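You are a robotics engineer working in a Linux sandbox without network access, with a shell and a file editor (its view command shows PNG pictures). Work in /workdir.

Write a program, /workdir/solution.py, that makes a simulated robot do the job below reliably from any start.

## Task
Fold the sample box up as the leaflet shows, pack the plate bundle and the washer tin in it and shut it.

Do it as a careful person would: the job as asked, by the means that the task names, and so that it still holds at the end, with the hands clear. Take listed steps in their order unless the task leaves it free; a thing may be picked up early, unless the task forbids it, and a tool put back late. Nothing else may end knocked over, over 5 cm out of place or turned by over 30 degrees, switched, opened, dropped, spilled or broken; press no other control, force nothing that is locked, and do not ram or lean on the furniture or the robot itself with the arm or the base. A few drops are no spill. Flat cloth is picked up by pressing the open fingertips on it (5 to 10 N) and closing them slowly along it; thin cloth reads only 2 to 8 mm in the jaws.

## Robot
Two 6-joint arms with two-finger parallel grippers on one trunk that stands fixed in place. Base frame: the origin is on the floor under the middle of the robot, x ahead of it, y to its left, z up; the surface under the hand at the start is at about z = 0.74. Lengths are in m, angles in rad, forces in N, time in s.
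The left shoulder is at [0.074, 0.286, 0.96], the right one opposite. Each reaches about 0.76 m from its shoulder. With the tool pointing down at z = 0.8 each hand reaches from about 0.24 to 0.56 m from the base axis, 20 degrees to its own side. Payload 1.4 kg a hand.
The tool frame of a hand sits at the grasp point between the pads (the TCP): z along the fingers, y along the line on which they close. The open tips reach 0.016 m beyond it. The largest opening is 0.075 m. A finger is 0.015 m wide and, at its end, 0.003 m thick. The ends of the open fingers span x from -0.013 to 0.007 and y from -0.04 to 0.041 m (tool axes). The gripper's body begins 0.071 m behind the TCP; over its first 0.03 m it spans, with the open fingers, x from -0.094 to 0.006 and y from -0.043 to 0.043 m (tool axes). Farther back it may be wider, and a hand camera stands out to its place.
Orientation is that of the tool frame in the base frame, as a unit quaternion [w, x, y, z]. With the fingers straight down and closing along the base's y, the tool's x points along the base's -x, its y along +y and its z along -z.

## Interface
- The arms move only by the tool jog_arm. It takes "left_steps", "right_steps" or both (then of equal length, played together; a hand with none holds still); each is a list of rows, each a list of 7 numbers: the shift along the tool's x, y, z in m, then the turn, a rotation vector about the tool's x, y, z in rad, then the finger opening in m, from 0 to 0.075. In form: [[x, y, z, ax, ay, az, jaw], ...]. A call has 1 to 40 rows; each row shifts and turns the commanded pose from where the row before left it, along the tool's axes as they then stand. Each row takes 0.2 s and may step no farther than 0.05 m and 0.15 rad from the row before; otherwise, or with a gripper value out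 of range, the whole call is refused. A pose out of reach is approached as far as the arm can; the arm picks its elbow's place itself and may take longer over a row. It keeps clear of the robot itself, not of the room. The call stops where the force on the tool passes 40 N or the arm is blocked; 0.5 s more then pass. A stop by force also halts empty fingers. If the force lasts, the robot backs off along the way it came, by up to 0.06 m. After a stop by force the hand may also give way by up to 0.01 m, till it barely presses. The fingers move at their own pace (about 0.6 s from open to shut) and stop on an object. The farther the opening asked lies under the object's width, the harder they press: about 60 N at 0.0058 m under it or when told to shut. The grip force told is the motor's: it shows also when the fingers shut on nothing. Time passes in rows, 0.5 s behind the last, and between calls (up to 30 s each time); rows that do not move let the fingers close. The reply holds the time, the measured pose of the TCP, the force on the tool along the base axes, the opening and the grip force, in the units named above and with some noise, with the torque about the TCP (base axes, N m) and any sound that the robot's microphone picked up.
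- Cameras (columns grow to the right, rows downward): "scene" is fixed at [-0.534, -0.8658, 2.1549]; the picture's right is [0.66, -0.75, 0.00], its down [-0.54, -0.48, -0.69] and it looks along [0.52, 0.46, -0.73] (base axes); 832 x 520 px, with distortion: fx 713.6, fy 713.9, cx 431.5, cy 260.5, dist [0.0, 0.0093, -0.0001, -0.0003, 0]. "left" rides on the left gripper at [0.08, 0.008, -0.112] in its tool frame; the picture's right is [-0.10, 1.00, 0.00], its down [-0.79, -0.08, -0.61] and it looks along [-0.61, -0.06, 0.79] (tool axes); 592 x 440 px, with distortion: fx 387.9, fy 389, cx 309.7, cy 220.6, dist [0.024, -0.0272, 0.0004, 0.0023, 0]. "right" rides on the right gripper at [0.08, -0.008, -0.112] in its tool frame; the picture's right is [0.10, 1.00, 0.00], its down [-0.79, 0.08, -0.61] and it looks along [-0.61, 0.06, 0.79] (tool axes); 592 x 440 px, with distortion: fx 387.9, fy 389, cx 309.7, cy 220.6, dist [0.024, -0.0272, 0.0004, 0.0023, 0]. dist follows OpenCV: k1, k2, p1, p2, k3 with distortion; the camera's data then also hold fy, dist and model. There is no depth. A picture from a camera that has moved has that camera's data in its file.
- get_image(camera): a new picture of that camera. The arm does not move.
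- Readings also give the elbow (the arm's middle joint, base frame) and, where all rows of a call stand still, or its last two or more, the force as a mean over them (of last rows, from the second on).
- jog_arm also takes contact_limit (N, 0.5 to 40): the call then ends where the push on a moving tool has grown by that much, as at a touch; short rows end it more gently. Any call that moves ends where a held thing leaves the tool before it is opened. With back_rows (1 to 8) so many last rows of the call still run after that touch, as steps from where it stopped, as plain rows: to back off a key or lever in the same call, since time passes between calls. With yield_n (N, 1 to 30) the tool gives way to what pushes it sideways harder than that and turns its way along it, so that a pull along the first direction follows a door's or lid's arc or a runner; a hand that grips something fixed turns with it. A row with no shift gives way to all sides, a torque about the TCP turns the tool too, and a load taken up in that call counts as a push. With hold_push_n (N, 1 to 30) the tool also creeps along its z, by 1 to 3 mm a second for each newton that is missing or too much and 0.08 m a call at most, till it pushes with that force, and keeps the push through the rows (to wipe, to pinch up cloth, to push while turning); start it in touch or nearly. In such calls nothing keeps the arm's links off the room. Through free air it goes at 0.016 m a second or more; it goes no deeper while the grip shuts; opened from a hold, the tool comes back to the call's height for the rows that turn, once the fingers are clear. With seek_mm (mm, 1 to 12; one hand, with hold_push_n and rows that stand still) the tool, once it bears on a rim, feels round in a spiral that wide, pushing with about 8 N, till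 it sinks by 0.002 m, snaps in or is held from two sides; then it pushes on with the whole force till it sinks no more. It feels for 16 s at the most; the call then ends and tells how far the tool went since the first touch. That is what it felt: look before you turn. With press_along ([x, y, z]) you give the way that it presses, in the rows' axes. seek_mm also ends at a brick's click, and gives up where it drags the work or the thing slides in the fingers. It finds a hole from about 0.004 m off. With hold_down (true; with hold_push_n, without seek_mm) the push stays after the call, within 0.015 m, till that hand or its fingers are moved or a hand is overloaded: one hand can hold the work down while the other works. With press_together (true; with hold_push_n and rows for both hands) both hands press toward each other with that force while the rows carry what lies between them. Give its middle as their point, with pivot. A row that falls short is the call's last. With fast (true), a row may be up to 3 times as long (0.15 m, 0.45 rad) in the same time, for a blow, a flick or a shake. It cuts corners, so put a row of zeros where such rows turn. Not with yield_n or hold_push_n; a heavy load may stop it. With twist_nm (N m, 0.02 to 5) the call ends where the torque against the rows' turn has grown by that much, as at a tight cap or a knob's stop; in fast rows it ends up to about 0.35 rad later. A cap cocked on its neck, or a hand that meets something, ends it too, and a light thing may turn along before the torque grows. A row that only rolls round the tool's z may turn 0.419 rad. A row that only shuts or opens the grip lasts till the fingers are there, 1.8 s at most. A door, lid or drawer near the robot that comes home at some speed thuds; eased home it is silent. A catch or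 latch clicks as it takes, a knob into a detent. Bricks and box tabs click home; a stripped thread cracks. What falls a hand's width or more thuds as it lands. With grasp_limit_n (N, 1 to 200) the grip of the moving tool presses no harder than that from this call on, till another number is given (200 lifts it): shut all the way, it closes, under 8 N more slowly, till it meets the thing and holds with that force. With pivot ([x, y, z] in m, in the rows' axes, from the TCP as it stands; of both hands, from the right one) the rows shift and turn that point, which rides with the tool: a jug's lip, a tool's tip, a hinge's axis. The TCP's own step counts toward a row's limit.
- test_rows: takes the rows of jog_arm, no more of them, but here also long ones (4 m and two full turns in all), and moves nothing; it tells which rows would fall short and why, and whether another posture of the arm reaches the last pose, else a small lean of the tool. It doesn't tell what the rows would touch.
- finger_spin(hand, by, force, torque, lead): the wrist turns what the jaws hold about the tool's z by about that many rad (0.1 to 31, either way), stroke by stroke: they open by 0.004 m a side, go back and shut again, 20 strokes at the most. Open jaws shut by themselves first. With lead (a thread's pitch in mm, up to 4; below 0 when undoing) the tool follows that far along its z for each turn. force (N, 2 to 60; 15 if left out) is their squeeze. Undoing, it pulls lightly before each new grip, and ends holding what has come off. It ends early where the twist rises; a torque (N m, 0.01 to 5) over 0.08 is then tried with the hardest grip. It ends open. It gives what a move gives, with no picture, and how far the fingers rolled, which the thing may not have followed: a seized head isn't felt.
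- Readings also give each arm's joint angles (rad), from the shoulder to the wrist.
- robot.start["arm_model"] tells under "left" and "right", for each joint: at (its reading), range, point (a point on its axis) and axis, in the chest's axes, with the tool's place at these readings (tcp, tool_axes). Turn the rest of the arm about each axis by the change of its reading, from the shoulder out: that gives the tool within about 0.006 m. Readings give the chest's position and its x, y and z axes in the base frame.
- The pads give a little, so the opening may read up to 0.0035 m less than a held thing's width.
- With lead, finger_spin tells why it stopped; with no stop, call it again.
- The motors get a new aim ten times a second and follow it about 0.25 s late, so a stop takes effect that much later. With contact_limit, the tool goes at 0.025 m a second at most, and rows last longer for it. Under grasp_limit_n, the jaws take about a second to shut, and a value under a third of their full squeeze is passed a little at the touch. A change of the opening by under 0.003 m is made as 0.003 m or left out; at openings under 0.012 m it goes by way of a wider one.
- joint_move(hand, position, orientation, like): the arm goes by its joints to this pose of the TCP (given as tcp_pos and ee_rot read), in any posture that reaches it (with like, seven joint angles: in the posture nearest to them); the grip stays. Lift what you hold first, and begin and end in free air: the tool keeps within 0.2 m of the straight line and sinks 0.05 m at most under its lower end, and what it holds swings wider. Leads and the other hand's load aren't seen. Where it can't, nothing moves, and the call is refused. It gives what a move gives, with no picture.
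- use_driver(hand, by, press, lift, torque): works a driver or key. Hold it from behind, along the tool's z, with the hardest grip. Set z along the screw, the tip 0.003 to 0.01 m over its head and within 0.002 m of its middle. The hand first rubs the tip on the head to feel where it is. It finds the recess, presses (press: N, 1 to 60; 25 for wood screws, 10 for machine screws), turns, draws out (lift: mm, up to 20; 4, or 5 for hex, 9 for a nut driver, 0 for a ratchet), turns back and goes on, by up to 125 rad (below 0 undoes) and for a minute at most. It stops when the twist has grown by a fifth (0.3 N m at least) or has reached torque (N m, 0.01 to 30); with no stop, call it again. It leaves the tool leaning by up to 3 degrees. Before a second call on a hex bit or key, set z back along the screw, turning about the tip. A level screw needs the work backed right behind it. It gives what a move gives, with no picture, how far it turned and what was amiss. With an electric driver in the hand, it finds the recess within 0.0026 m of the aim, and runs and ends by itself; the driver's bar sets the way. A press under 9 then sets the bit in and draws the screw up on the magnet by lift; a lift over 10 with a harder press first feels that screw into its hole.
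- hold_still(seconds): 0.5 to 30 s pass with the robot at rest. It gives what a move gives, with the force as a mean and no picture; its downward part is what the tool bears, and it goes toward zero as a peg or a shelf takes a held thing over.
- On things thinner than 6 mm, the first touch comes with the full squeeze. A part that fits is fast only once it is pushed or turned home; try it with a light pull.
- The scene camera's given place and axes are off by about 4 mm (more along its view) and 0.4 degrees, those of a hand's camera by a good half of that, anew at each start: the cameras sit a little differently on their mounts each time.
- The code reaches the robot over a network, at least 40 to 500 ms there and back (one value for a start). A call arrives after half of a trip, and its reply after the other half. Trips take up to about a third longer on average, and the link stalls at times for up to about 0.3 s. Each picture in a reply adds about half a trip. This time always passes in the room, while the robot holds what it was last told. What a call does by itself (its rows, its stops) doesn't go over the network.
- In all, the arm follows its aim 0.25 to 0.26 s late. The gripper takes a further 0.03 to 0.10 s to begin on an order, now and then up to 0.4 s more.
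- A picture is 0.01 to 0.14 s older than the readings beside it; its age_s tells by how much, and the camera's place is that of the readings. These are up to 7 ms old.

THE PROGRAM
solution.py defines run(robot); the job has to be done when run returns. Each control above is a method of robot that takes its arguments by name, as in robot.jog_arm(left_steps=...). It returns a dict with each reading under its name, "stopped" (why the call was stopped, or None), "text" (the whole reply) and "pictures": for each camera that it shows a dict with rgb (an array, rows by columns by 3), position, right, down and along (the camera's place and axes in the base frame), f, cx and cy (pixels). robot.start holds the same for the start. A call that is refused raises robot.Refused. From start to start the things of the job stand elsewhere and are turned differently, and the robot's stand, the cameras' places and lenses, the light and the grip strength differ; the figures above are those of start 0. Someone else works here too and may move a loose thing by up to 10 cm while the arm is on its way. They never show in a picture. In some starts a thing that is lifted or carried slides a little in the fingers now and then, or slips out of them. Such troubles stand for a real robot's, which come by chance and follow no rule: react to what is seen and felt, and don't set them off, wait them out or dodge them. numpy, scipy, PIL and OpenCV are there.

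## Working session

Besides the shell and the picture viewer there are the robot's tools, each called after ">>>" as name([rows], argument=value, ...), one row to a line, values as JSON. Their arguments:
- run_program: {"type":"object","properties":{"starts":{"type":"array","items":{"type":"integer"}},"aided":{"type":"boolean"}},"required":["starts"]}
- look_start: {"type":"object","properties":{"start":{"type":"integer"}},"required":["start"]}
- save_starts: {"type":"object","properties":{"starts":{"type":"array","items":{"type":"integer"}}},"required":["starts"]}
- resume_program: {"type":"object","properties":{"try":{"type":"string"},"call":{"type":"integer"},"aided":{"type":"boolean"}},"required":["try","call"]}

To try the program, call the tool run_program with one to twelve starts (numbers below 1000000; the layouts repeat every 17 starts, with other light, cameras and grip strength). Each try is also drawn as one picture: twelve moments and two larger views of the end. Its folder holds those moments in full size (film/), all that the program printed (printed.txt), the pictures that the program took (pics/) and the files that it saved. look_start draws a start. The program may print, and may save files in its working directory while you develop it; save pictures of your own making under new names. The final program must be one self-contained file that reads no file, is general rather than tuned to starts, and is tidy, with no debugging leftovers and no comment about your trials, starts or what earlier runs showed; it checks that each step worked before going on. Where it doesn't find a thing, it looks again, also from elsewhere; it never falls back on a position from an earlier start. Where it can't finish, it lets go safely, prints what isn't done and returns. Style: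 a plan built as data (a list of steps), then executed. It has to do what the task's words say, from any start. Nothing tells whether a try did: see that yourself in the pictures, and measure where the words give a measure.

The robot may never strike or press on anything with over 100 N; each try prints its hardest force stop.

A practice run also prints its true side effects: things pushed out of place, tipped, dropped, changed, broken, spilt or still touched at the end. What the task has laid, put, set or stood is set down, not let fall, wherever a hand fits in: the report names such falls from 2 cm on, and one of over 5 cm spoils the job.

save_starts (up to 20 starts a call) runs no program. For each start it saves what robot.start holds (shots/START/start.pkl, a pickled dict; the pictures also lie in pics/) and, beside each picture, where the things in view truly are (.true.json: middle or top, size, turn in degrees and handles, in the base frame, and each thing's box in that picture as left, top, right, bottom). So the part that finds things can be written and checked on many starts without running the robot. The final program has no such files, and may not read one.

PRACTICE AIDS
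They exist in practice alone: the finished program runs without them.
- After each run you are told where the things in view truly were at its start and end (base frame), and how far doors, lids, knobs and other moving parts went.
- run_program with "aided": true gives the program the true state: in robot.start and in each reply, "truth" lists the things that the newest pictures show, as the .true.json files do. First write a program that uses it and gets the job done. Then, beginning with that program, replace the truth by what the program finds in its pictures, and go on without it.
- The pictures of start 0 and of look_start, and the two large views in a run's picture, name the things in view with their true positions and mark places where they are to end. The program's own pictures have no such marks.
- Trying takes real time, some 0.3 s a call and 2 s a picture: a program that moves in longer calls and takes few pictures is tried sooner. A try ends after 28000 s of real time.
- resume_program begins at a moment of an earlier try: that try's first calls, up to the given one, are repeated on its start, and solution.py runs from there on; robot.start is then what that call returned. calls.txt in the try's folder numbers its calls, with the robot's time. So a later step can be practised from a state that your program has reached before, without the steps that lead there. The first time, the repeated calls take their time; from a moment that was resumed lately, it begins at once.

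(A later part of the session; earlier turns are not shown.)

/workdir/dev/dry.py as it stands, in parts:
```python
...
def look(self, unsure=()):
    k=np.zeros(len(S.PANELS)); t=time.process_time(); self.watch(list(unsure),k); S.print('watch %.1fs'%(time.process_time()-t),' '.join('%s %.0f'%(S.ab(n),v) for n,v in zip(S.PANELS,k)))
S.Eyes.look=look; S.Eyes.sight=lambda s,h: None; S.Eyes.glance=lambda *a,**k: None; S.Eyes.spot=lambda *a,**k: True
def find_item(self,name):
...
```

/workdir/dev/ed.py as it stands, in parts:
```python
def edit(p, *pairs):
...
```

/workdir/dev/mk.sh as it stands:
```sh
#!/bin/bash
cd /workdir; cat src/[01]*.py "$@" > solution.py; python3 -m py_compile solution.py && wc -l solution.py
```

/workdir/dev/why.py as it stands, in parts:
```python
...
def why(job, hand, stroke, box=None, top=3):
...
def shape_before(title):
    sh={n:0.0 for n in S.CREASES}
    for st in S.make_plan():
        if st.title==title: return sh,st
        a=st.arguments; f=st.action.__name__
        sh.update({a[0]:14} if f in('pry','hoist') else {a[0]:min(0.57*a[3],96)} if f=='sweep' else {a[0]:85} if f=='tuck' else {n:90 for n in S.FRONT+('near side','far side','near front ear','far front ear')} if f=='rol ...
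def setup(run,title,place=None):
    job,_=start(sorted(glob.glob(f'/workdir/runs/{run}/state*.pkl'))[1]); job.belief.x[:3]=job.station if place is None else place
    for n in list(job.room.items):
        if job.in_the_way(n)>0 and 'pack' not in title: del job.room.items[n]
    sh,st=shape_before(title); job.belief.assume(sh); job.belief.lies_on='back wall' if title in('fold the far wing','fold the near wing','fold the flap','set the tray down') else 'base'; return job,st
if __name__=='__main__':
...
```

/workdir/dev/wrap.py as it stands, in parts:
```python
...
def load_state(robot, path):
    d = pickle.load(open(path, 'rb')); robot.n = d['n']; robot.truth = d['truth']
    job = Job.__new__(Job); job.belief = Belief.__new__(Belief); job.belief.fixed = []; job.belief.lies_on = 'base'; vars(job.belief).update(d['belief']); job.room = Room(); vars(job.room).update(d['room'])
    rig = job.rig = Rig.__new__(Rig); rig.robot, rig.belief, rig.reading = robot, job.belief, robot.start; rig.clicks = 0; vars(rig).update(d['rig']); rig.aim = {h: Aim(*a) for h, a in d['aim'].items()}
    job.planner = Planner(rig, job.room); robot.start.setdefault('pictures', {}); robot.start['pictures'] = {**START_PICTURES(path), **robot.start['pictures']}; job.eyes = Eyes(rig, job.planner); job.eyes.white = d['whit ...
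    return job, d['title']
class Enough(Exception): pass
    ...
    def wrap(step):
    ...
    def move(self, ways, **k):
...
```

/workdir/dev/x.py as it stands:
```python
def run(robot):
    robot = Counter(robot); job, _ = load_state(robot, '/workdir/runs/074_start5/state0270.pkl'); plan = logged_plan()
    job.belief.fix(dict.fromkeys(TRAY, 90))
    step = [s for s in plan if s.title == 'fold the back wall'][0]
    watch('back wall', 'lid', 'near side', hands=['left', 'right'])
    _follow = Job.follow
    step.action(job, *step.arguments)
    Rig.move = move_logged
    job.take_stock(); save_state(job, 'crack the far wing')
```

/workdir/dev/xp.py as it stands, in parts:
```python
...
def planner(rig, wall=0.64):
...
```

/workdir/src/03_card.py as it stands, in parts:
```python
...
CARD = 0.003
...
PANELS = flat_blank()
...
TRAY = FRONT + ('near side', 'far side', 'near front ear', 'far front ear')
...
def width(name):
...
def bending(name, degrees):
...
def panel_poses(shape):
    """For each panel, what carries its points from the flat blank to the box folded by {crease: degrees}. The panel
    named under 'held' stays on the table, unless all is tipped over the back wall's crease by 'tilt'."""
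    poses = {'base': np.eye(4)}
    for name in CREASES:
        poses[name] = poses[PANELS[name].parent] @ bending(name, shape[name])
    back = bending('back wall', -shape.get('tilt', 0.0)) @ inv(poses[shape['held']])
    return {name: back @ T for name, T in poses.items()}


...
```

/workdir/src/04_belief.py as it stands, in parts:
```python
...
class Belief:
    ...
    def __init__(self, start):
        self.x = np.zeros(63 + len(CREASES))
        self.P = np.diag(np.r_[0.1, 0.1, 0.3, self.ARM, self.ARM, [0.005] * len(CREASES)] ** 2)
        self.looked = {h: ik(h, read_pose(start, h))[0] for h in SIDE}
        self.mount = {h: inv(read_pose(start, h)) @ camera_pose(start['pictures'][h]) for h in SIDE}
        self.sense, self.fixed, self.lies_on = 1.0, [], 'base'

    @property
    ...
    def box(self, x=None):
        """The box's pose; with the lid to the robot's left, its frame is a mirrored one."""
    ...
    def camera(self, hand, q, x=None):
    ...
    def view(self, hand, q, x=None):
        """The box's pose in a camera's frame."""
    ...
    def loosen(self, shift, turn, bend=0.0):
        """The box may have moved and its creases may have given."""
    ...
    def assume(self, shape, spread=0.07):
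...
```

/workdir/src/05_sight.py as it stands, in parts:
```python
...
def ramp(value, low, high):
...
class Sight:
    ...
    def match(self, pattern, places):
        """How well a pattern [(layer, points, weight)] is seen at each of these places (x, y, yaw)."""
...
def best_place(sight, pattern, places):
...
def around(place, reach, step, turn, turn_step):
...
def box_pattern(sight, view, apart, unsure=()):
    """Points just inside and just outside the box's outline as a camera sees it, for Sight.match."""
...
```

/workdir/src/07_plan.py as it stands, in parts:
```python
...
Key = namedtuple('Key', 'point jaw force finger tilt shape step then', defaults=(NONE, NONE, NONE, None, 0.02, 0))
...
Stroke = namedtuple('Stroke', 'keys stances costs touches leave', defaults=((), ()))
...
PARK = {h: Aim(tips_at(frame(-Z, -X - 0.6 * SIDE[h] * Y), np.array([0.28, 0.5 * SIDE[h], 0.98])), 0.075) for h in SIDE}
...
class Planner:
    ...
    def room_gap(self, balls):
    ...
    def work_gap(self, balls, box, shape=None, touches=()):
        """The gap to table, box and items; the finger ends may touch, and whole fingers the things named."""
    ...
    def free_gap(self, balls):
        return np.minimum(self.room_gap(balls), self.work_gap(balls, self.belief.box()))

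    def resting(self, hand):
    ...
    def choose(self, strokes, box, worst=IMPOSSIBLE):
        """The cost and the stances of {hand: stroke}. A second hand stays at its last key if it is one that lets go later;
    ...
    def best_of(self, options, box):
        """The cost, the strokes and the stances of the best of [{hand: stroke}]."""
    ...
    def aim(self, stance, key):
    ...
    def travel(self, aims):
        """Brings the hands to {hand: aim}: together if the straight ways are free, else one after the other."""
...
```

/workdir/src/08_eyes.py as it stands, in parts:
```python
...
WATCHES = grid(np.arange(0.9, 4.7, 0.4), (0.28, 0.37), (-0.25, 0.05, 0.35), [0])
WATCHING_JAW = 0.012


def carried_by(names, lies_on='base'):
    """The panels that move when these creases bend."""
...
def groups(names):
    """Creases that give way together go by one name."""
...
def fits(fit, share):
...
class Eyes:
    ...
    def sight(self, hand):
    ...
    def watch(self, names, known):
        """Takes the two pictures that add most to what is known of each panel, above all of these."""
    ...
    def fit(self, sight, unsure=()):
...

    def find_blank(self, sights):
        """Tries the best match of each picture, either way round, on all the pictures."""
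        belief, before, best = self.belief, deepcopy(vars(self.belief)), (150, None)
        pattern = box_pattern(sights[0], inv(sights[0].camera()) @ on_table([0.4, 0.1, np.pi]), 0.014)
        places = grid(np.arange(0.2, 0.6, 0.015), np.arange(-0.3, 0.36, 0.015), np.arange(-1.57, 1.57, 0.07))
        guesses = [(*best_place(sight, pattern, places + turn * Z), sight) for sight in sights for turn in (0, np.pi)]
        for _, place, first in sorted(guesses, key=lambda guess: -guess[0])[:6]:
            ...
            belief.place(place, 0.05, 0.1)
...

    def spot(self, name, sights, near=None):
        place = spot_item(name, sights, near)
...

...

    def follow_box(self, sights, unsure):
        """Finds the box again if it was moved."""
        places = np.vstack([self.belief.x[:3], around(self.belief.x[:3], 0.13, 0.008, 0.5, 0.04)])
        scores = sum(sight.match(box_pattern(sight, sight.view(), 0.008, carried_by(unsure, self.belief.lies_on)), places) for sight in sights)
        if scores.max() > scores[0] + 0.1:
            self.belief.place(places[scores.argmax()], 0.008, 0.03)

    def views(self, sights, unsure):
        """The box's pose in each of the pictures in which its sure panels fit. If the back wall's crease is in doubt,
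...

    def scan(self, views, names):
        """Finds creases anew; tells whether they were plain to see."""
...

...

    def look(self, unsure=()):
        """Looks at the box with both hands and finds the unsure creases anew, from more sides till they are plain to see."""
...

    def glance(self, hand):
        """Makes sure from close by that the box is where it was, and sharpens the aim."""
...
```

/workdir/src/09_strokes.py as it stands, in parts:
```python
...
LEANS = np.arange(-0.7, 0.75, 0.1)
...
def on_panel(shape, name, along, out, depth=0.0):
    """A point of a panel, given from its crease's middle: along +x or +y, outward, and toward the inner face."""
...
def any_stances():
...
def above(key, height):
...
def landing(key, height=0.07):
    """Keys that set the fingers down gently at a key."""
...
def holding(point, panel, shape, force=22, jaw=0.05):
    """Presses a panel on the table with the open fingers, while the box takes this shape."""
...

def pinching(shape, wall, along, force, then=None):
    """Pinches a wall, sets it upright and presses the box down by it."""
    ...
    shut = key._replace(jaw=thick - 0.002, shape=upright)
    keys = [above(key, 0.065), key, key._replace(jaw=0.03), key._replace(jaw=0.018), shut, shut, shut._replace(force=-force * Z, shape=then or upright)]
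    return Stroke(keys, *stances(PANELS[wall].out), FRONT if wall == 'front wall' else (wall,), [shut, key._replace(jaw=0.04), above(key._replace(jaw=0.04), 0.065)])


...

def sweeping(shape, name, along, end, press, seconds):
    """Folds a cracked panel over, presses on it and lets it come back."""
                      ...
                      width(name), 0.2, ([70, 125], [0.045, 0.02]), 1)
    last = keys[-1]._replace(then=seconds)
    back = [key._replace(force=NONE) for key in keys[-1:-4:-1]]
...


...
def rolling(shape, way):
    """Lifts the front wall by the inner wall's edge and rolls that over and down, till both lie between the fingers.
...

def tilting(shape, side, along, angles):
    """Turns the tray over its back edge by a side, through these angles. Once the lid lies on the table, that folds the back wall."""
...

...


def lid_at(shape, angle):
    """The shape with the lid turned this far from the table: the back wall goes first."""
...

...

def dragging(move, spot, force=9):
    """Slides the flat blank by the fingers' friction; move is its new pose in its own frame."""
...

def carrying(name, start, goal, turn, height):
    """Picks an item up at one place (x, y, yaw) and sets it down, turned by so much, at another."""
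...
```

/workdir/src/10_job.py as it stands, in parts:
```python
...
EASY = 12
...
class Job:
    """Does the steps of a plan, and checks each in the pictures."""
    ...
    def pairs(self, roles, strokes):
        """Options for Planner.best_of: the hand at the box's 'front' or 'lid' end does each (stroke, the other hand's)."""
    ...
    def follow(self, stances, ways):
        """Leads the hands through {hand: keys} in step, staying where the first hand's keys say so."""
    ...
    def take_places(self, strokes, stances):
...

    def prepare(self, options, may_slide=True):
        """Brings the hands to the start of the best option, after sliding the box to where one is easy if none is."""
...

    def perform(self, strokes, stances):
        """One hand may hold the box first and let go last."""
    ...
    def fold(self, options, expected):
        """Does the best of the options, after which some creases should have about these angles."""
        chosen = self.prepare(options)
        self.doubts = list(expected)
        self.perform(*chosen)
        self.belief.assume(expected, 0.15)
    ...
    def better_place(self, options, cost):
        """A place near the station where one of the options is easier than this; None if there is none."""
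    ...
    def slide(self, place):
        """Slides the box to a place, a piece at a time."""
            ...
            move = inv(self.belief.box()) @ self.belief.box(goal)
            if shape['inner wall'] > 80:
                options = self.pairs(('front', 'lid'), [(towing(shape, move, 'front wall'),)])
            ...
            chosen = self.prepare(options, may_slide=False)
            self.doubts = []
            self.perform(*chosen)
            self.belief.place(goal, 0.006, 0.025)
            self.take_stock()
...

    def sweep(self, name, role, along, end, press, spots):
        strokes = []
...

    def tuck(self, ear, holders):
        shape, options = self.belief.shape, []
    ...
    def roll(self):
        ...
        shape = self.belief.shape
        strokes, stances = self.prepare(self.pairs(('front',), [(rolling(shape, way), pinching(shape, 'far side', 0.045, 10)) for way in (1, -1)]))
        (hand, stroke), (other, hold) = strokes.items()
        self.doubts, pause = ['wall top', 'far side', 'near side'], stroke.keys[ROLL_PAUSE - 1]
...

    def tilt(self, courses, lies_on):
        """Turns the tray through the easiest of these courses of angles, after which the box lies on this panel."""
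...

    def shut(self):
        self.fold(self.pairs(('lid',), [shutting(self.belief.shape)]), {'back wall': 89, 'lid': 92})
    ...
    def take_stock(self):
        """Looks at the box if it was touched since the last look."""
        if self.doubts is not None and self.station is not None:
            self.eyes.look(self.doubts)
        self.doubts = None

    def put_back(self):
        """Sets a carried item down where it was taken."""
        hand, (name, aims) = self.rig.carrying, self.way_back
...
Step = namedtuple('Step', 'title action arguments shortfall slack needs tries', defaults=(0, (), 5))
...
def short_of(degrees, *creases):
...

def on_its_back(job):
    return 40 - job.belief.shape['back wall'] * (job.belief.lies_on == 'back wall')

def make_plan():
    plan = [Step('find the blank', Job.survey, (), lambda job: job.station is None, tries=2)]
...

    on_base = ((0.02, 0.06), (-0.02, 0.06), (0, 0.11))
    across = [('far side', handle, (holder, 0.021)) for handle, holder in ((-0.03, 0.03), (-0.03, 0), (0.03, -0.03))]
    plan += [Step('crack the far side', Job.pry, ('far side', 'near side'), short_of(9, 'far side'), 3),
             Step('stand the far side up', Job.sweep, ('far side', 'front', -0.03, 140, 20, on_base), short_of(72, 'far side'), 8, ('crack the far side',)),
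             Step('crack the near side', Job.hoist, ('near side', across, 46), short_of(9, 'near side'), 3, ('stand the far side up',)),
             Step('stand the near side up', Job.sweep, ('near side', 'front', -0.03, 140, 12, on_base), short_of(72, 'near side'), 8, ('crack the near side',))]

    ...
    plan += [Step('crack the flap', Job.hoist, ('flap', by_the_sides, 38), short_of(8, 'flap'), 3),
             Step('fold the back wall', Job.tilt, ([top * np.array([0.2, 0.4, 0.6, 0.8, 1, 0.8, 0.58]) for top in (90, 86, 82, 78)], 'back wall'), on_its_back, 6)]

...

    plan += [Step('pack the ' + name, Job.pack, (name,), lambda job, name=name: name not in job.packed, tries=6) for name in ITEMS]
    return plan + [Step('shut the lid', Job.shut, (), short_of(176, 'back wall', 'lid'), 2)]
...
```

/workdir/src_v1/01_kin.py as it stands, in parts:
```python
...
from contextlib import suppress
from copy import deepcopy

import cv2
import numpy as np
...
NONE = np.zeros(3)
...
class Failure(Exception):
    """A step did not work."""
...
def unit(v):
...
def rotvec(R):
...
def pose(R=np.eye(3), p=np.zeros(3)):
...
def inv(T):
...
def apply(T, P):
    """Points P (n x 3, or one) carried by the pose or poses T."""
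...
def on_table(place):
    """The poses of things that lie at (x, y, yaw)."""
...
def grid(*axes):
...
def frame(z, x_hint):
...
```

```bash
cd /workdir; grep -n "lies_on\|'tilt'" src/*.py dev/*.py | cut -c1-90 | grep -v "^src/08\|^src/10" ; python3 - <<'E'
import sys; sys.path.insert(0,'dev')
from ed import edit
edit('03_card.py',
 ("""named under 'held' stays on the table, unless all is tipped over the back wall's crease by 'tilt'.\"\"\"""", """named under 'held' stays where it lay, unless all is carried on by a pose under 'moved'.\"\"\""""),
 ("bending('back wall', -shape.get('tilt', 0.0)) @ inv(", "shape.get('moved', np.eye(4)) @ inv("))
edit('04_belief.py',
 ("self.sense, self.fixed, self.lies_on = 1.0, [], 'base'\n", """self.sense, self.fixed, self.rests = 1.0, [], ['base']

    @property
    def lies_on(self):
        \"\"\"The likeliest of the panels that the box may rest on.\"\"\"
        return self.rests[0]
"""))
edit('07_plan.py',
 ("        return np.minimum(self.room_gap(balls), self.work_gap(balls, self.belief.box()))\n",
  """        gaps = [self.work_gap(balls, self.belief.box(), {**self.belief.shape, 'held': name}) for name in self.belief.rests]
        return np.min([self.room_gap(balls)] + gaps, 0)
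"""))
edit('08_eyes.py',
 (("    def find_blank(","    def spot("), '''    def agreement(self, sights):
        """Learns from the pictures; tells how well they bear the belief out."""
        return sum(3 * fit.found.sum() - 2 * fit.shown.sum() for fit in map(self.register, sights) if fit)

    def likeliest(self, trial, guesses):
        """Tries each guess from the present belief. Gives what the trial gave for the best one, and the belief that it left."""
        before, outcomes = deepcopy(vars(self.belief)), []
        for guess in guesses:
            outcomes.append((*trial(guess), deepcopy(vars(self.belief))))
            vars(self.belief).update(deepcopy(before))
        return max(outcomes, key=lambda outcome: outcome[0])

    def find_blank(self, sights):
        """Tries the best match of each picture, either way round, on all the pictures."""
        def trial(guess):
            _, place, first = guess
            self.belief.sense = -np.sign(np.cos(place[2]))
            self.belief.place(place, 0.05, 0.1)
            return self.agreement(sorted(sights, key=lambda sight: sight is not first)),

        pattern = box_pattern(sights[0], inv(sights[0].camera()) @ on_table([0.4, 0.1, np.pi]), 0.014)
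        places = grid(np.arange(0.2, 0.6, 0.015), np.arange(-0.3, 0.36, 0.015), np.arange(-1.57, 1.57, 0.07))
        guesses = [(*best_place(sight, pattern, places + turn * Z), sight) for sight in sights for turn in (0, np.pi)]
        score, state = self.likeliest(trial, sorted(guesses, key=lambda guess: -guess[0])[:6])
        if score > 150:
            vars(self.belief).update(state)
        return score > 150

'''),
 (("    def views(","    def scan("), ''),
 (("    def look(","    def glance("), '''    def make_out(self, sights, unsure, rest):
        """Fits the box, resting on this panel, to the pictures: first its sure panels, then the unsure creases and any
        that prove amiss, which join them. Gives a score, and whether the creases were plain to see."""
        self.belief.rests = [rest]
        self.follow_box(sights[-2:], groups(unsure))
        views = {sight: fit.view for sight in sights for fit in [self.fit(sight, groups(unsure))] if fits(fit, 0.4)}
        if not views:
            return -np.inf, False
        plain = self.scan(views, unsure)
        amiss = set(self.amiss(views)) - unsure - set(self.belief.fixed)
        if amiss:
            unsure |= amiss
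            plain = self.scan(views, unsure)
        found = [fit.found.sum() for fit in map(self.register, sights) if fits(fit, 0.55)]
        return sum(found) or -np.inf, plain

    def look(self, unsure=()):
        """Looks at the box with both hands and finds the unsure creases anew, from more sides till they are plain to see."""
        belief = self.belief
        belief.loosen(0.003, 0.02, 0.03)
        before, sights, unsure, known = deepcopy(vars(belief)), [], set(unsure) - set(belief.fixed), np.zeros(len(PANELS))
        for last in (False, False, True):
            sights += self.watch(list(unsure), known)
            vars(belief).update(deepcopy(before))
            score, plain, state = self.likeliest(lambda rest: self.make_out(sights, unsure, rest), belief.rests)
            if score > 0:
                vars(belief).update(state)
                if plain or last:
                    return
        raise Failure('the box is not to be made out')

'''))
edit('09_strokes.py',
 (("def tilting(","def lid_at("), '''def tipped(shape, angle, draw=0.0):
    """The shape with the tray tipped over its back edge, and drawn toward its front."""
    return {**shape, 'held': 'base', 'back wall': max(shape['back wall'], angle), 'moved': pose(p=-draw * Y) @ bending('back wall', -angle)}


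def tilting(shape, along, start, top, draw):
    """Turns the tray over its back edge by a side, up to an angle and down onto its base. Once the lid lies on the
    table, that folds the back wall. Drawing the box along spares the wrist."""
    def key(angle, jaw=0.001, depth=0.027, step=0.006):
        bent = tipped(shape, angle, draw * ramp(angle, start, 90))
        return Key(on_panel(bent, 'near side', along, width('near side') - depth), jaw, NONE, NONE, np.radians(top / 2 - angle) * X, bent, step)

    def pressing(angle):
        return key(angle)._replace(force=-np.interp(angle, [0, 90], [1, 4]) * Z)

    keys = [key(start, 0.04, -0.04, 0.02), key(start, 0.04, step=0.02), key(start), key(start)]
    if top > start:
        keys += [pressing(angle) for angle in np.linspace(start, top, 6)[1:-1]] + [pressing(top)._replace(then=6)]
    keys += [pressing(angle) for angle in np.linspace(top, 0, 5)[1:]] + [key(0), key(0, 0.04), key(0, 0.04), key(0, 0.04, -0.04, 0.02)]
    return Stroke(keys, *stances(X, LEANS / 1.4), ('near side',))


def rocking(shape, spot, laid):
    """Presses the raised lid onto the table, which rocks the box over its back edge; it then takes the shape laid."""
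    hold = holding(np.array(spot), 'lid', laid, jaw=0.035)
    arc = [Key(apply(panel_poses(bent)['lid'], np.r_[spot, CARD + 0.006]), 0.035, shape=bent, step=0.005)
           for bent in (tipped(shape, share * shape['back wall']) for share in (0, 0.35, 0.7))]
    arc.insert(0, above(arc[0], 0.05)._replace(shape=shape))
    return hold._replace(keys=arc + [key._replace(shape=laid) for key in hold.keys[2:]], leave=hold.leave[:1] + arc[::-1])


'''),
 (("def dragging(","def carrying("), '''def dragging(shape, move, spot, force=9):
    """Slides the box by the fingers' friction on a flat panel; move is its new pose in its own frame."""
    start, turn = np.r_[spot, CARD], rotvec(move[:3, :3])
    way = unit(apply(move, start) - start)
    end = Key(apply(move, start) + 0.003 * way, 0.05, -force * Z, NONE, turn, {**shape, 'moved': move}, 0.008)
    keys, pull = landing(Key(start, 0.05, -force * Z)), force * (0.55 * way - Z)
    return Stroke(keys + [keys[-1]._replace(force=pull), end._replace(force=pull), end, above(end, 0.004), above(end, 0.07)], *any_stances(), ('base', 'lid'))


def towing(shape, move):
    """Slides the tray by its front wall."""
    grip = pinching(shape, 'front wall', 0, 0)
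    moved = [key._replace(point=apply(move, key.point), tilt=rotvec(move[:3, :3]), shape={**shape, 'moved': move}, step=0.008) for key in grip.leave]
    return grip._replace(keys=grip.keys + moved, leave=())


'''),
 ("def pinching(shape, wall, along, force, then=None):", "def pinching(shape, wall, along, force):"),
 ("shut._replace(force=-force * Z, shape=then or upright)", "shut._replace(force=-force * Z)"),
 ("def sweeping(shape, name, along, end, press, seconds):", "def sweeping(shape, name, along, end, press=0):"),
 ("last = keys[-1]._replace(then=seconds)", "last = keys[-1]._replace(then=8)"))
edit('10_job.py',
 (("    def prepare(self","    def perform("), '''    def choose(self, options, may_slide=True):
        """The strokes and stances of the best option, after sliding the box to where one is easy if none is."""
        cost, strokes, stances = self.planner.best_of(options, self.belief.box())
        place = self.better_place(options, cost) if cost > EASY and may_slide else None
        if place is not None:
            self.slide(place)
            cost, strokes, stances = self.planner.best_of(options, self.belief.box())
        if strokes is None:
            raise Failure('the hands find no room for it')
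        return strokes, stances

    def prepare(self, strokes, stances):
        self.take_places(strokes, stances)
        for hand in strokes:
            self.eyes.glance(hand)

'''),
 ("""        chosen = self.prepare(options)
        self.doubts = list(expected)
""","""        chosen = self.choose(options)
        self.prepare(*chosen)
        self.doubts = list(expected)
"""),
 (("            if shape['inner wall'] > 80:","            self.doubts = []\n            self.perform(*chosen)\n            self.belief.place(goal"), '''            if self.belief.lies_on == 'back wall':
                options = self.pairs(('lid', 'front'), [(dragging(shape, move, (0, 0.2)),)])
            elif self.belief.fixed:
                options = self.pairs(('front', 'lid'), [(towing(shape, move),)])
            else:
                spots = [((x, near), (x, far)) for near in (-0.05, 0.01) for far in (0.22, 0.17) for x in (0, -0.055, 0.055)]
                options = self.pairs(('front',), [[dragging(shape, move, spot) for spot in pair] for pair in spots])
            chosen = self.choose(options, may_slide=False)
            self.prepare(*chosen)
'''),
 (("    def sweep(self","    def tuck("), '''    def stand_up(self, side, press):
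        shape, end = self.belief.shape, 140 + 3 * self.attempt
        holds = self.holds(((0.02, 0.06), (-0.02, 0.06), (0, 0.11)), {**shape, side: end})
        self.fold(self.pairs(('front',), [(sweeping(shape, side, -0.03, end, press), hold) for hold in holds]),
                  {side: 82, **{ear: shape[ear] for ear in carried_by([side])[1:]}})

'''),
 ("        strokes, stances = self.prepare(self.pairs(('front',), [(rolling(shape, way), pinching(shape, 'far side', 0.045, 10)) for way in (1, -1)]))\n",
  "        strokes, stances = self.choose(self.pairs(('front',), [(rolling(shape, way), pinching(shape, 'far side', 0.045, 10)) for way in (1, -1)]))\n        self.prepare(strokes, stances)\n"),
 (("    def tilt(self","    def shut("), '''    def tilt(self, tops):
        """Tips the tray up to the first of these angles that the hands can do, and sets it down on its base."""
        shape = self.belief.shape
        start = shape['back wall'] * (self.belief.lies_on == 'back wall')
        strokes = [tilting(shape, along, start, max(top, start), draw) for top in tops for draw in (0.06, 0.09, 0.02) for along in (0.05, 0.03)]
        strokes = [(stroke._replace(costs=stroke.costs + number // 6 * 3),) for number, stroke in enumerate(strokes)]
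        chosen = self.choose(self.pairs(('front', 'lid'), strokes))
        self.prepare(*chosen)
        self.doubts, self.belief.rests = ['back wall'], ['base', 'back wall']
        self.perform(*chosen)
        self.belief.assume({'back wall': max(shape['back wall'], 0.45 * tops[0])}, 0.15)

    def fold_in(self, name, along, end, spots):
        """Folds a panel of the lid, while the other hand presses the lid onto the table."""
        belief, end = self.belief, end + 3 * self.attempt
        laid = {**belief.shape, 'held': 'back wall', 'lid': 0}
        holds = [rocking(belief.shape, spot, {**laid, name: end}) for spot in spots]
        strokes, stances = self.choose(self.pairs(('lid',), [(sweeping(laid, name, along, end), hold) for hold in holds]))
        (hand, stroke), (other, hold) = strokes.items()
        self.prepare({other: hold}, stances)
        self.doubts, belief.rests = ['back wall', name], ['back wall']
        try:
            self.follow(stances, {other: hold.keys})
            belief.loosen(0.002, 0.015, 0.03)
            self.planner.travel({hand: self.planner.aim(stances[hand], stroke.keys[0])})
            self.eyes.glance(hand)
            self.follow(stances, {hand: stroke.keys})
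            belief.assume({name: 0.6 * end}, 0.15)
            self.planner.travel({hand: PARK[hand]})
            self.follow(stances, {other: hold.leave})
        finally:
            belief.rests = ['base', 'back wall']

'''),
 (("def on_its_back(","def make_plan("), ''),
 ("    on_base = ((0.02, 0.06), (-0.02, 0.06), (0, 0.11))\n", ""),
 ("Job.sweep, ('far side', 'front', -0.03, 140, 20, on_base)", "Job.stand_up, ('far side', 20)"),
 ("Job.sweep, ('near side', 'front', -0.03, 140, 12, on_base)", "Job.stand_up, ('near side', 12)"),
 (("             Step('fold the back wall'","    plan += [Step('pack the '"), '''             Step('fold the back wall up', Job.tilt, ((91, 85, 79),), short_of(28, 'back wall'), 5)]

    for wing, s in (('far wing', 1), ('near wing', -1)):
        spots = [(s * x, y) for x, y in ((0.02, 0.17), (0.04, 0.16), (0.06, 0.16), (0.04, 0.19))]
        plan += [Step('fold the %s in' % wing, Job.fold_in, (wing, 0.01 + 0.01 * s, 158, spots), short_of(91, wing), 3, ('crack the ' + wing,))]
    plan += [Step('fold the flap in', Job.fold_in, ('flap', -0.035, 102, ((0, 0.16), (0.03, 0.17), (-0.03, 0.17))), short_of(52, 'flap'), 10, ('crack the flap',)),
             Step('set the tray down', Job.tilt, ((0,),), lambda job: job.belief.lies_on != 'base')]

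'''))
p='dev/wrap.py'; s=open(p).read()
s=s.replace("job.belief.lies_on = 'base'; vars(job.belief).update(d['belief']);","job.belief.rests = ['base']; vars(job.belief).update(d['belief']); vars(job.belief).pop('lies_on', 0);\n    if not job.belief.fixed and d['rig'].get('clicks'): job.belief.fixed = list(TRAY)\n   ")
open(p,'w').write(s)
p='dev/why.py'; s=open(p).read()
s=s.replace("{a[0]:min(0.57*a[3],96)} if f=='sweep'","{a[0]:82} if f=='stand_up' else {a[0]:0.6*a[2]} if f=='fold_in'").replace("{'back wall':48}","{'back wall':40}")
s=s.replace("job.belief.lies_on='back wall' if title in('fold the far wing','fold the near wing','fold the flap','set the tray down') else 'base';","job.belief.rests=['back wall' if title=='set the tray down' else 'base'];")
open(p,'w').write(s)
p='dev/dry.py'; s=open(p).read()
s=s.replace("k=np.zeros(len(S.PANELS)); t=time.process_time(); self.watch(list(unsure),k);","k=np.zeros(len(S.PANELS)); t=time.process_time(); self.watch(list(unsure),k); self.belief.rests=self.belief.rests[-1:] if os.environ.get('BACK') and len(unsure)>1 else self.belief.rests[:1];")
open(p,'w').write(s)
E
grep -n "def ramp" -A4 src/*.py | head; dev/mk.sh dev/wrap.py dev/full.py; cd dev; GO=1 ./par.sh 074_start0 074_start5 074_start6 073_start3
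```

```text
src/03_card.py:57:    named under 'held' stays on the table, unless all is tipped over the
src/03_card.py:61:    back = bending('back wall', -shape.get('tilt', 0.0)) @ inv(poses[sha
src/04_belief.py:32:        self.sense, self.fixed, self.lies_on = 1.0, [], 'base'
src/04_belief.py:40:        return dict(zip(CREASES, np.degrees(self.creases)), held=self.
src/05_sight.py:226:        return view @ small(d[..., :6]), dict(zip(CREASES, np.degrees(
src/09_strokes.py:217:        bent = {**shape, 'held': 'base', 'tilt': angle, 'back wall':
dev/base.py:47:        print('   ', {x['name'][11:]: x['now'] for x in t if abs(x.get('now
dev/e31.py:4:    print('#%d' % rig.robot.n, label, apply(B, rig.tips(h)) * 1000, 'miss', B
dev/ops.py:92:    print('#%d' % rig.robot.n, label, apply(B, rig.tips(h)) * 1000, 'miss', 
dev/rep.py:12:    if belief is None: belief=S.Belief.__new__(S.Belief); belief.fixed=[]; b
dev/t1.py:5:        bent = {**shape, 'held': 'base', 'tilt': angle, 'back wall': max(shape
dev/why.py:30:        sh.update({a[0]:14} if f in('pry','hoist') else {a[0]:min(0.57*a[3],
dev/why.py:35:    sh,st=shape_before(title); job.belief.assume(sh); job.belief.lies_on='ba
dev/wrap.py:87:    print('    spot #%d' % self.rig.robot.n, name, self.room.items[name] * 
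dev/wrap.py:103:    job = Job.__new__(Job); job.belief = Belief.__new__(Belief); job.belie
dev/wrap.py:138:    print('        ~#%d' % rig.robot.n, label, ' '.join('%s %s' % (ab(n), 
dev/wrap.py:149:    print('  #%d %.0fs cpu%.0f' % (rig.robot.n, rig.robot.t, time.process_
dev/wrap.py:153:    for n in ITEMS: print('     ', n, room.items[n] * [1000, 1000, 57.3] i
dev/xp.py:33:    print('  #%d' % rig.robot.n, label, {short(n): v['now'] for n, v in t.ite
dev/xp.py:99:    print('  #%d' % rig.robot.n, label, {''.join(w[0] for w in n.split()) if 
src/05_sight.py:22:def ramp(value, low, high):
src/05_sight.py-23-    return np.clip((value - low) / (high - low), 0, 1)
src/05_sight.py-24-
src/05_sight.py-25-
src/05_sight.py-26-def unhidden(picture, balls, lens, jaw):
2302 solution.py
074_start5 [405.  90. 180.] mpba[0.0/0] mwta[0.0/0] sbir[0.0/0 0.0/0] cfs[0.3/2] sfsu[1.9/2] cns[0.3/0] snsu[0.3/0] tfbei[1.4/9] tnbei[1.3/0] tffei[0.6/2] tnfei[1.1/5] cfw[0.5/6] rfwo[1.1/0 0.9/0] cfw[2.0/4] cnw[0.0/0] cf[0.9/0] fbwu[1.0/3] ffwi[0.3/2] fnwi[2.6/1] ffi[0.2/0] ppb[0.0/1] pwt[0.1/0] sl[0.1/0] sim 807 calls 219 cpu 38
074_start0 [405. 120. 180.] sbir[0.0/0] cfs[0.2/2] sfsu[1.1/2] cns[0.7/6] snsu[0.3/0] tfbei[1.5/9] tnbei[1.4/0] tffei[0.6/2] tnfei[1.0/5] cfw[1.0/8] rfwo[3.5/0 0.7/0] cfw[3.9/6] cnw[0.0/0] cf[0.9/0] fbwu[0.5/3] ffwi[3.6/2] fnwi[1.5/1] ffi[0.1/0] ppb[0.1/1] pwt[0.2/0] sl[0.3/0] sim 769 calls 204 cpu 42
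073_start3 [405. -90.   0.] mpba[0.0/10] mwta[0.0/25] sbir[0.0/0 0.0/0] cfs[0.4/2] sfsu[1.7/2] cns[0.3/3] snsu[0.2/0] tfbei[1.4/9] tnbei[1.2/0] tffei[0.7/2] tnfei[1.1/5] cfw[0.5/6] rfwo[1.1/0 0.7/0] cfw[2.3/4] cnw[0.0/0] cf[0.9/0] fbwu[1.1/3] ffwi[0.5/2] fnwi[2.1/1] ffi[0.2/0] ppb[0.0/2] pwt[0.0/5] sl[0.1/0] sim 783 calls 217 cpu 41
074_start6 [405.  90. 180.] sbir[0.0/0 0.0/0] cfs[0.4/2] sfsu[1.9/2] cns[0.5/3] snsu[0.0/2] tfbei[1.5/9] tnbei[1.3/0] tffei[0.8/2] tnfei[1.2/5] cfw[0.5/6] rfwo[100.0/None 100.0/None ..9.. 3.9/0 1.1/0] cfw[1.5/4] cnw[0.1/0] cf[3.2/2] fbwu[3.8/2] ffwi[0.3/2] fnwi[2.8/1] ffi[0.9/1] ppb[4.0/0] pwt[0.1/0] sl[0.1/0] sim 771 calls 202 cpu 45
```

```bash
cd /workdir; echo "def run(robot): dev_run(robot, resume='/workdir/runs/074_start5/state0270.pkl')" > dev/x.py; dev/mk.sh dev/wrap.py dev/x.py; cat dev/sm.sh dev/lg.sh
```

```text
2302 solution.py
#!/bin/bash
# only the eventful steps: retries, failures, mismatches
for r in "$@"; do echo -n "--- $r"; grep -E '^===|^[a-z].*: |!!|\*\*|^END|Trace|Error' /workdir/runs/$r/log.txt | awk '/^ +[a-z]+ -?[0-9]/{s="";for(i=1;i<NF;i+=2) if($(i+1)~/!!/) s=s" "$i" "$(i+1); printf " {%s}", s; next} /^===/{sub(/^=== /,""); sub(/ attempt 0/,""); gsub(/ the /," "); printf "\n%s", $0; next} {sub(/^ */,""); sub(/^[a-z ]*: /,""); printf " | %s", substr($0,1,90)}' | sed -E 's/ \| \*\* #[0-9]+ heard: click, click$//' | grep -E 'attempt|\||\{' | sed '1s/^/\n/'; echo; done | grep .
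#!/bin/bash
# compact log: joins peek lines to their move
awk '/^ *~#/{sub(/^ *~#[0-9]+ */,""); printf " | %s", $0; next} {printf "\n%s", $0}' /workdir/runs/$1/log.txt | grep -v 'plan cost 100' | sed -e 's/  */ /g' -e 's/\[ /[/g' -e 's/\. / /g' -e 's/\.\]/]/g' -e 's/ tilt 0//' | cut -c1-${W:-190}
```

>>> resume_program(try="074_start5", call=270, aided=true)

```text
start 5: the program ran to its end; ended at 1118 s after 178 calls; force stops 0; side effects: none; picture: runs/076_start5/film.png
truly, at the start (base frame, m): sample box middle [0.5, 0.2, 0.741], turned 161.0 degrees; plate bundle middle [0.408, -0.218, 0.748], turned 44.0 degrees; sample box inside top [0.499, 0.198, 0.743], turned 161.0 degrees; washer tin middle [0.5, -0.203, 0.748], turned -92.0 degrees; sample box right back ear middle [0.357, 0.135, 0.741], turned to 0.0 degrees (shut 90.0, open 0.0); sample box right side middle [0.392, 0.236, 0.741], turned to -0.0 degrees (shut 90.0, open 0.0); sample box back wall middle [0.465, 0.096, 0.741], turned to -0.0 degrees (shut 90.0, open 0.0); sample box right lid wing middle [0.332, 0.028, 0.741], turned to 0.0 degrees (shut 90.0, open 0.0); sample box right front ear middle [0.427, 0.338, 0.741], turned to -0.0 degrees (shut 90.0, open 0.0); sample box lid middle [0.431, -0.002, 0.741], turned to 0.0 degrees (shut 90.0, open 0.0); sample box front wall middle [0.535, 0.303, 0.741], turned to -0.0 degrees (shut 90.0, open 0.0); sample box left back ear middle [0.573, 0.061, 0.741], turned to 0.0 degrees (shut 90.0, open 0.0); sample box wall top middle [0.545, 0.332, 0.741], turned to -0.0 degrees (shut 90.0, open 0.0); sample box left side middle [0.608, 0.163, 0.741], turned to -0.0 degrees (shut 90.0, open 0.0); ear defenders middle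 [0.1, -0.8, 1.001], turned 170.0 degrees; sample box inner wall middle [0.555, 0.361, 0.741], turned to 0.0 degrees (shut 90.0, open 0.0)
truly, at the end (base frame, m): sample box middle [0.41, 0.072, 0.785], turned -176.0 degrees; plate bundle middle [0.409, -0.347, 0.748], turned 43.0 degrees; washer tin middle [0.565, -0.263, 0.748], turned -92.0 degrees; folded work shirt middle [0.489, 0.596, 0.769], turned -89.0 degrees; ear defenders middle [0.1, -0.8, 1.001], turned 170.0 degrees; sample box lid flap middle [0.429, -0.228, 0.745], turned to 8.2 degrees (shut 90.0, open 0.0); sample box front wall middle [0.407, 0.127, 0.851], turned to 89.5 degrees (shut 90.0, open 0.0); sample box wall top middle [0.408, 0.109, 0.873], turned to 90.1 degrees (shut 90.0, open 0.0); top tool cabinet drawer middle [-0.1, -0.667, 0.872], slid to 0.0 (shut 0.0, open 0.375); sample box right lid wing middle [0.322, -0.138, 0.749], turned to 20.8 degrees (shut 90.0, open 0.0)
truly, parts that move: sample box right back ear turns from 90 (shut) to 0 (open) degrees: 0 at the start, 0 to 89.6 on the way, 87.8 at the end; sample box right side turns from 90 (shut) to 0 (open) degrees: -0 at the start, -0 to 91.1 on the way, 90.8 at the end; sample box back wall turns from 90 (shut) to 0 (open) degrees: -0 at the start, -2.1 to 89 on the way, 32.1 at the end; sample box right lid wing turns from 90 (shut) to 0 (open) degrees: 0 at the start, 0 to 30.8 on the way, 20.8 at the end; sample box right front ear turns from 90 (shut) to 0 (open) degrees: -0 at the start, -0 to 89.6 on the way, 89.6 at the end; sample box lid turns from 90 (shut) to 0 (open) degrees: 0 at the start, -1.3 to 3.3 on the way, -0.3 at the end; sample box front wall turns from 90 (shut) to 0 (open) degrees: -0 at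 the start, -0 to 89.5 on the way, 89.5 at the end; sample box left back ear turns from 90 (shut) to 0 (open) degrees: 0 at the start, 0 to 89.5 on the way, 84.2 at the end
END fold the near wing in
```

```bash
cd /workdir; W=170 dev/lg.sh 076_start5 | sed -n '25,105p'
```

```text
 flap 8(8) nw 14(13) nbe 87(88) fw 9(9) fbe 85(84)
=== #292 765s fold the back wall up attempt 0
 plan cost 1.0 option 3 of 36 {'l': ([0.0, 0.21, -0.98], [0.0, -0.98, -0.21])} at [404.4 88 ] 3.0s
 fit #294 l 78/81 [-0.5 0.3 0.3] 0.0s
 #295 l aim [86.4 20.8 57 ] miss [0.2 13.8 7.9] F [1.3 -0.1 7.4] w1.8
 #297 l aim [86.1 30 98.5] miss [-0.6 -0.7 1.9] F [0.6 0.6 -1.3] w40.2
 fit #300 r 108/136 [-0.1 -0 -0 ] 0.1s
 fit #301 l 113/130 [0.4 -0.1 -0.2] 0.1s
 fit #300 r 65/141 [0 0 -0] 0.1s
 fit #301 l 92/139 [24.2 -0.5 -0.9] 0.1s
 #301 803s cpu13 base [404 88.2 180.1] err [-8 3.2 0.1]
 bw 14(14) flap 8(8) nw 14(13) nbe 87(88) fw 9(9) fbe 84(84)
=== #301 803s fold the back wall up attempt 1
 plan cost 1.2 option 3 of 36 {'l': ([0.0, 0.21, -0.98], [0.0, -0.98, -0.21])} at [404 88.2] 3.3s
 fit #303 l 81/83 [1.1 -0.2 0.4] 0.1s
 #304 l aim [86.4 20.8 57 ] miss [-2.7 8.1 2.6] F [1.3 -1.3 4 ] w2.1
 #306 l aim [86.2 30 98.5] miss [-0.9 -0.6 1.7] F [-0.3 0.9 -0.9] w39.9
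 fit #309 r 93/125 [1.3 -2.3 -0.8] 0.1s
 fit #310 l 122/167 [1.6 0.4 -0.4] 0.1s
 #310 846s cpu19 base [405.3 86.2 180.5] err [-8.1 2.5 0.7]
 bw 35(35) flap 9(8) nw 15(13) nbe 87(88) fw 9(9) fbe 84(85)
=== #310 846s fold the far wing in attempt 0
 plan cost 0.2 option 2 of 4 {'r': ([-0.03, -0.29, -0.96], [-0.1, -0.95, 0.3]), 'l': ([0.0, 0.0, -1.0], [-0.87, -0.49, -0.0])} at [405.3 86.2] 1.9s
 fit #312 l 38/51 [-1.2 -1.3 -0.5] 0.1s
 #313 l aim [60 160 3] miss [-0.8 -1.6 1.2] F [1 -1.5 21.5] w34.8
 fit #315 r 45/46 [1.2 -0.3 -0.2] 0.1s
 #316 r aim [-139.6 233 2.2] miss [0.7 -0.5 -0.3] F [1 0.8 3.5] w44.7
 #317 r aim [-51 233 17.8] miss [10 1.3 -7 ] F [-2 -0.1 5.9] w20.4
 #319 r aim [-61.2 233 90.8] miss [-0.9 0.1 0.1] F [1.2 -0.7 -1.2] w20.4
 #321 l aim [60 141.8 102.3] miss [1 -1.1 0.8] F [-1 -0.2 -0.2] w35.1
 fit #323 r 41/73 [-2.7 0.7 0.2] 0.1s
 fit #324 l 111/141 [0.3 -2.1 0.4] 0.1s
 #324 902s cpu24 back wall [405.1 85 180.6] err [-8.1 3.4 0.7] tilt 32
 bw 32(32) flap 8(8) nw 14(13) nbe 88(88) fw 102(103) fbe 85(84)
=== #324 902s fold the near wing in attempt 0
 plan cost 2.9 option 1 of 4 {'r': ([0.03, -0.29, -0.96], [0.1, -0.95, 0.3]), 'l': ([-0.15, 0.55, -0.83], [0.21, -0.8, -0.56])} at [405.1 85 ] 2.7s
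 fit #326 l 53/55 [-0.1 -0.9 -0.1] 0.1s
 #327 l aim [-40 160 4.1] miss [0.7 0.7 1.6] F [-0.1 0.2 14.4] w35.1
 fit #329 r 45/47 [-1.1 1.6 -0 ] 0.1s
 #330 r aim [138.8 213 2.2] miss [0.7 -0.6 -1 ] F [-0.6 -0.6 -0.5] w44.7
 #331 r aim [51 213 17.1] miss [63.9 6.7 6.4] F [9.2 1.7 11.3] w20.7
 #333 r aim [60.7 213 89.6] miss [1.1 -0.6 2.3] F [-0.5 0.5 0 ] w19.8
 #335 l aim [-40 143.8 100.9] miss [1.3 -1.2 -0.7] F [-1.4 2.4 -0.8] w35.1
 fit #337 r 108/145 [-1 3.4 0.4] 0.1s
 fit #338 l 113/147 [-0.8 -2 0.3] 0.1s
 fit #337 r 22/78 [0 0 0] 0.1s
 fit #338 l 27/164 [0 0 0] 0.1s
 fit #340 r 15/81 [0 0 0] 0.1s
 fit #341 l 30/61 [0 0 0] 0.1s
 fit #337 r 17/108 [0 0 0] 0.1s
 fit #338 l 17/152 [0 0 0] 0.1s
 fit #340 r 19/73 [0 0 0] 0.1s
 fit #341 l 33/56 [2.5 8 -0.2] 0.1s
 fit #343 r 15/95 [0 0 0] 0.0s
 fit #344 l 35/57 [-0.3 -0.3 -0 ] 0.1s
 #344 972s cpu39 base [419.9 66.2 170.8] err [8.9 3.6 -12.8] tilt 32
 bw 94(32!!) lid 83(-0!!) flap 9(8) nw -6(21!!) nbe 88(88) fw 102(103) fbe 85(84)
=== #344 972s crack the near wing attempt 0
crack the near wing: the hands find no room for it
 #355 1013s cpu68 base [419.9 66.2 170.8] err [9.2 4.8 -13.2] tilt 32
 bw 94(32!!) lid 83(-0!!) flap 9(8) nw -6(21!!) nbe 88(88) fw 102(103) fbe 85(84)
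crack the near wing: the box is not to be made out
 #366 1021s cpu70 base [419.9 66.2 170.8] err [9.2 4.8 -13.2] tilt 32
 bw 94(32!!) lid 83(-0!!) flap 9(8) nw -6(21!!) nbe 88(88) fw 102(103) fbe 85(84)
crack the near wing: the box is not to be made out
 #377 1029s cpu72 base [419.9 66.2 170.8] err [9.2 4.8 -13.2] tilt 32
 bw 94(32!!) lid 83(-0!!) flap 9(8) nw -6(21!!) nbe 88(88) fw 102(103) fbe 85(84)
crack the near wing: the box is not to be made out
 #388 1037s cpu74 base [419.9 66.2 170.8] err [9.2 4.8 -13.2] tilt 32
 bw 94(32!!) lid 83(-0!!) flap 9(8) nw -6(21!!) nbe 88(88) fw 102(103) fbe 85(84)
crack the near wing: the box is not to be made out
 #399 1045s cpu76 base [419.9 66.2 170.8] err [9.2 4.8 -13.2] tilt 32
 bw 94(32!!) lid 83(-0!!) flap 9(8) nw -6(21!!) nbe 88(88) fw 102(103) fbe 85(84)
crack the near wing: the box is not to be made out
=== #401 1048s fold the near wing in attempt 1
fold the near wing in: the hands find no room for it
 #412 1085s cpu123 base [419.9 66.2 170.8] err [9.2 4.8 -13.2] tilt 32
 bw 94(32!!) lid 83(-0!!) flap 9(8) nw -6(21!!) nbe 88(88) fw 102(103) fbe 85(84)
fold the near wing in: the box is not to be made out
 #423 1094s cpu125 base [419.9 66.2 170.8] err [9.2 4.8 -13.2] tilt 32
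 bw 94(32!!) lid 83(-0!!) flap 9(8) nw -6(21!!) nbe 88(88) fw 102(103) fbe 85(84)
```

```bash
cd /workdir; python3 - <<'E'
import sys; sys.path.insert(0,'dev')
from ed import edit
edit('08_eyes.py',
 (("    def agreement(","    def likeliest("), '''    def agreement(self, sights, strictness=1):
        """Learns from the pictures; gives the edge points found in them less so many times those missed."""
        return sum((1 + strictness) * fit.found.sum() - strictness * fit.shown.sum() for fit in map(self.register, sights) if fit)

'''),
 ("key=lambda sight: sight is not first)),", "key=lambda sight: sight is not first), 2),"),
 (("    def follow_box(","    def scan("), '''    def follow_box(self, sights, unsure):
        """Takes the box to be elsewhere if its outline shows better there; tells whether it does."""
        places = np.vstack([self.belief.x[:3], around(self.belief.x[:3], 0.13, 0.008, 0.5, 0.04)])
        scores = sum(sight.match(box_pattern(sight, sight.view(), 0.008, carried_by(unsure, self.belief.lies_on)), places) for sight in sights)
        self.belief.place(places[scores.argmax()], 0.008, 0.03)
        return scores.max() > scores[0] + 0.1

'''),
 (("    def make_out(","    def glance("), '''    def make_out(self, sights, unsure, rest, moved):
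        """Fits the box, resting on this panel, to the pictures: first its sure panels, then the unsure creases and any
        that prove amiss. Gives a score, the creases that were in doubt, and whether they were plain to see."""
        self.belief.rests = [rest]
        sought = not moved or self.follow_box(sights, groups(unsure))
        views = {sight: fit.view for sight in sights * sought for fit in [self.fit(sight, groups(unsure))] if fits(fit, 0.4)}
        if not views:
            return 0, unsure, False
        plain = self.scan(views, unsure)
        amiss = set(self.amiss(views)) - unsure - set(self.belief.fixed)
        if amiss:
            plain = self.scan(views, unsure | amiss)
        return self.agreement(sights), unsure | amiss, plain

    def look(self, unsure=()):
        """Looks at the box with both hands and finds the unsure creases anew, from more sides till they are plain to see."""
        belief = self.belief
        belief.loosen(0.003, 0.02, 0.03)
        before, sights, unsure, known = deepcopy(vars(belief)), [], set(unsure) - set(belief.fixed), np.zeros(len(PANELS))
        for last in (False, False, True):
            sights += self.watch(list(unsure), known)
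            vars(belief).update(deepcopy(before))
            score, doubted, plain, state = self.likeliest(lambda guess: self.make_out(sights, unsure, *guess), product(belief.rests, (False, True)))
            if score > 15:
                vars(belief).update(state)
                unsure = doubted
                if plain or last:
                    return
        raise Failure('the box is not to be made out')

'''))
edit('01_kin.py', ("from copy import deepcopy\n", "from copy import deepcopy\nfrom itertools import product\n"))
edit('09_strokes.py',
 (("def tilting(","def rocking("), '''def tilting(shape, along, start, top, draw):
    """Turns the tray over its back edge by a side, up to an angle and down onto its base. Once the lid lies on the
    table, that folds the back wall. To spare the wrist, the box is drawn toward its front for that."""
    def key(angle, drawn=0.0, jaw=0.001, depth=0.027, step=0.006):
        bent = tipped(shape, angle, drawn)
        return Key(on_panel(bent, 'near side', along, width('near side') - depth), jaw, NONE, NONE, np.radians(top / 2 - angle) * X, bent, step)

    def pressing(angle, onward):
        return key(angle, draw)._replace(force=np.interp(angle, [0, 45, 90], [1, 2, 5]) * (onward * Y - Z))

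    keys = [key(start, 0, 0.04, -0.04, 0.02), key(start, 0, 0.04, step=0.02), key(start), key(start), key(start, draw)]
    if top > start:
        keys += [pressing(angle, 0.3) for angle in np.linspace(start, top, 6)[1:-1]] + [pressing(top, 0.3)._replace(then=6)]
    keys += [pressing(angle, 0) for angle in np.linspace(top, 0, 5)[1:]] + [key(0), key(0, 0, 0.04), key(0, 0, 0.04), key(0, 0, 0.04, -0.04, 0.02)]
    return Stroke(keys, *stances(X, LEANS / 1.4), ('near side',))


'''))
edit('10_job.py',
 ("for draw in (0.06, 0.09, 0.02) for along", "for draw in (0, 0.05, 0.08) for along"),
 ("((0.02, 0.17), (0.04, 0.16), (0.06, 0.16), (0.04, 0.19))", "((0, 0.138), (0.02, 0.145), (0.02, 0.17))"),
 ("((0, 0.16), (0.03, 0.17), (-0.03, 0.17))", "((0, 0.16), (0, 0.14))"),
 ("""        if self.doubts is not None and self.station is not None:
            self.eyes.look(self.doubts)
""","""        if self.doubts is not None and self.station is not None:
            doubts = self.doubts
            if self.belief.fixed:
                self.doubts = doubts + ['back wall']
            self.eyes.look(doubts)
"""))
E
dev/mk.sh dev/wrap.py dev/full.py; cd dev; sed -i 's/^S.Eyes.look=look/S.Eyes.look=look/' dry.py; BACK=1 STATE=-9 GO=1 ./par.sh 074_start0 074_start5 074_start6 073_start3
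```

```text
2305 solution.py
    for step in plan[[s.title for s in plan].index(title):]:
                     ~~~~~~~~~~~~~~~~~~~~~~~~~~~~~^^^^^^^
ValueError: 'fold the far wing' is not in list
074_start0 [405. 120. 180.] cf[1.4/0] fbwu[1.5/5] ffi[0.2/0] std[0.0/0] ppb[0.1/1] pwt[0.2/0] sl[0.3/0] sim 259 calls 293 cpu 11
    for step in plan[[s.title for s in plan].index(title):]:
                     ~~~~~~~~~~~~~~~~~~~~~~~~~~~~~^^^^^^^
ValueError: 'fold the far wing' is not in list
074_start6 [405.  90. 180.] sbir[0.0/0 0.0/0] cfs[0.4/2] sfsu[1.9/2] cns[0.5/3] snsu[0.0/2] tfbei[1.5/9] tnbei[1.3/0] tffei[0.8/2] tnfei[1.2/5] cfw[0.5/6] rfwo[100.0/None 100.0/None ..9.. 3.9/0 1.1/0] cfw[1.5/4] cnw[0.1/0] cf[3.2/2] fbwu[4.9/11] ffwi[2.0/2] fnwi[3.8/0] ffi[1.0/1] std[0.1/0] ppb[4.0/0] pwt[0.1/0] sl[0.1/0] sim 791 calls 206 cpu 46
```

```bash
cd /workdir; python3 - <<'E'
import sys; sys.path.insert(0,'dev')
from ed import edit
edit('10_job.py',
 ("""            doubts = self.doubts
            if self.belief.fixed:
                self.doubts = doubts + ['back wall']
            self.eyes.look(doubts)
""","""            self.eyes.look(self.doubts)
"""),
 ("self.doubts, self.belief.rests = ['back wall'], ['base', 'back wall']", "self.doubts, self.belief.rests = [], EITHER_WAY"),
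 ("self.doubts, belief.rests = ['back wall', name], ['back wall']", "self.doubts, belief.rests = [name], ['back wall']"),
 ("belief.rests = ['base', 'back wall']", "belief.rests = EITHER_WAY"))
edit('08_eyes.py',
 ("WATCHING_JAW = 0.012\n", "WATCHING_JAW = 0.012\nEITHER_WAY = ['base', 'back wall']\n"),
 ("""        before, sights, unsure, known = deepcopy(vars(belief)), [], set(unsure) - set(belief.fixed), np.zeros(len(PANELS))
""","""        before, sights, known = deepcopy(vars(belief)), [], np.zeros(len(PANELS))
        unsure = {*unsure, *belief.rests[1:]} - set(belief.fixed)
"""),
 ("""        raise Failure('the box is not to be made out')
""","""        if belief.fixed:
            belief.rests = EITHER_WAY
        raise Failure('the box is not to be made out')
"""))
E
dev/mk.sh dev/wrap.py dev/x.py
```

```text
2306 solution.py
```

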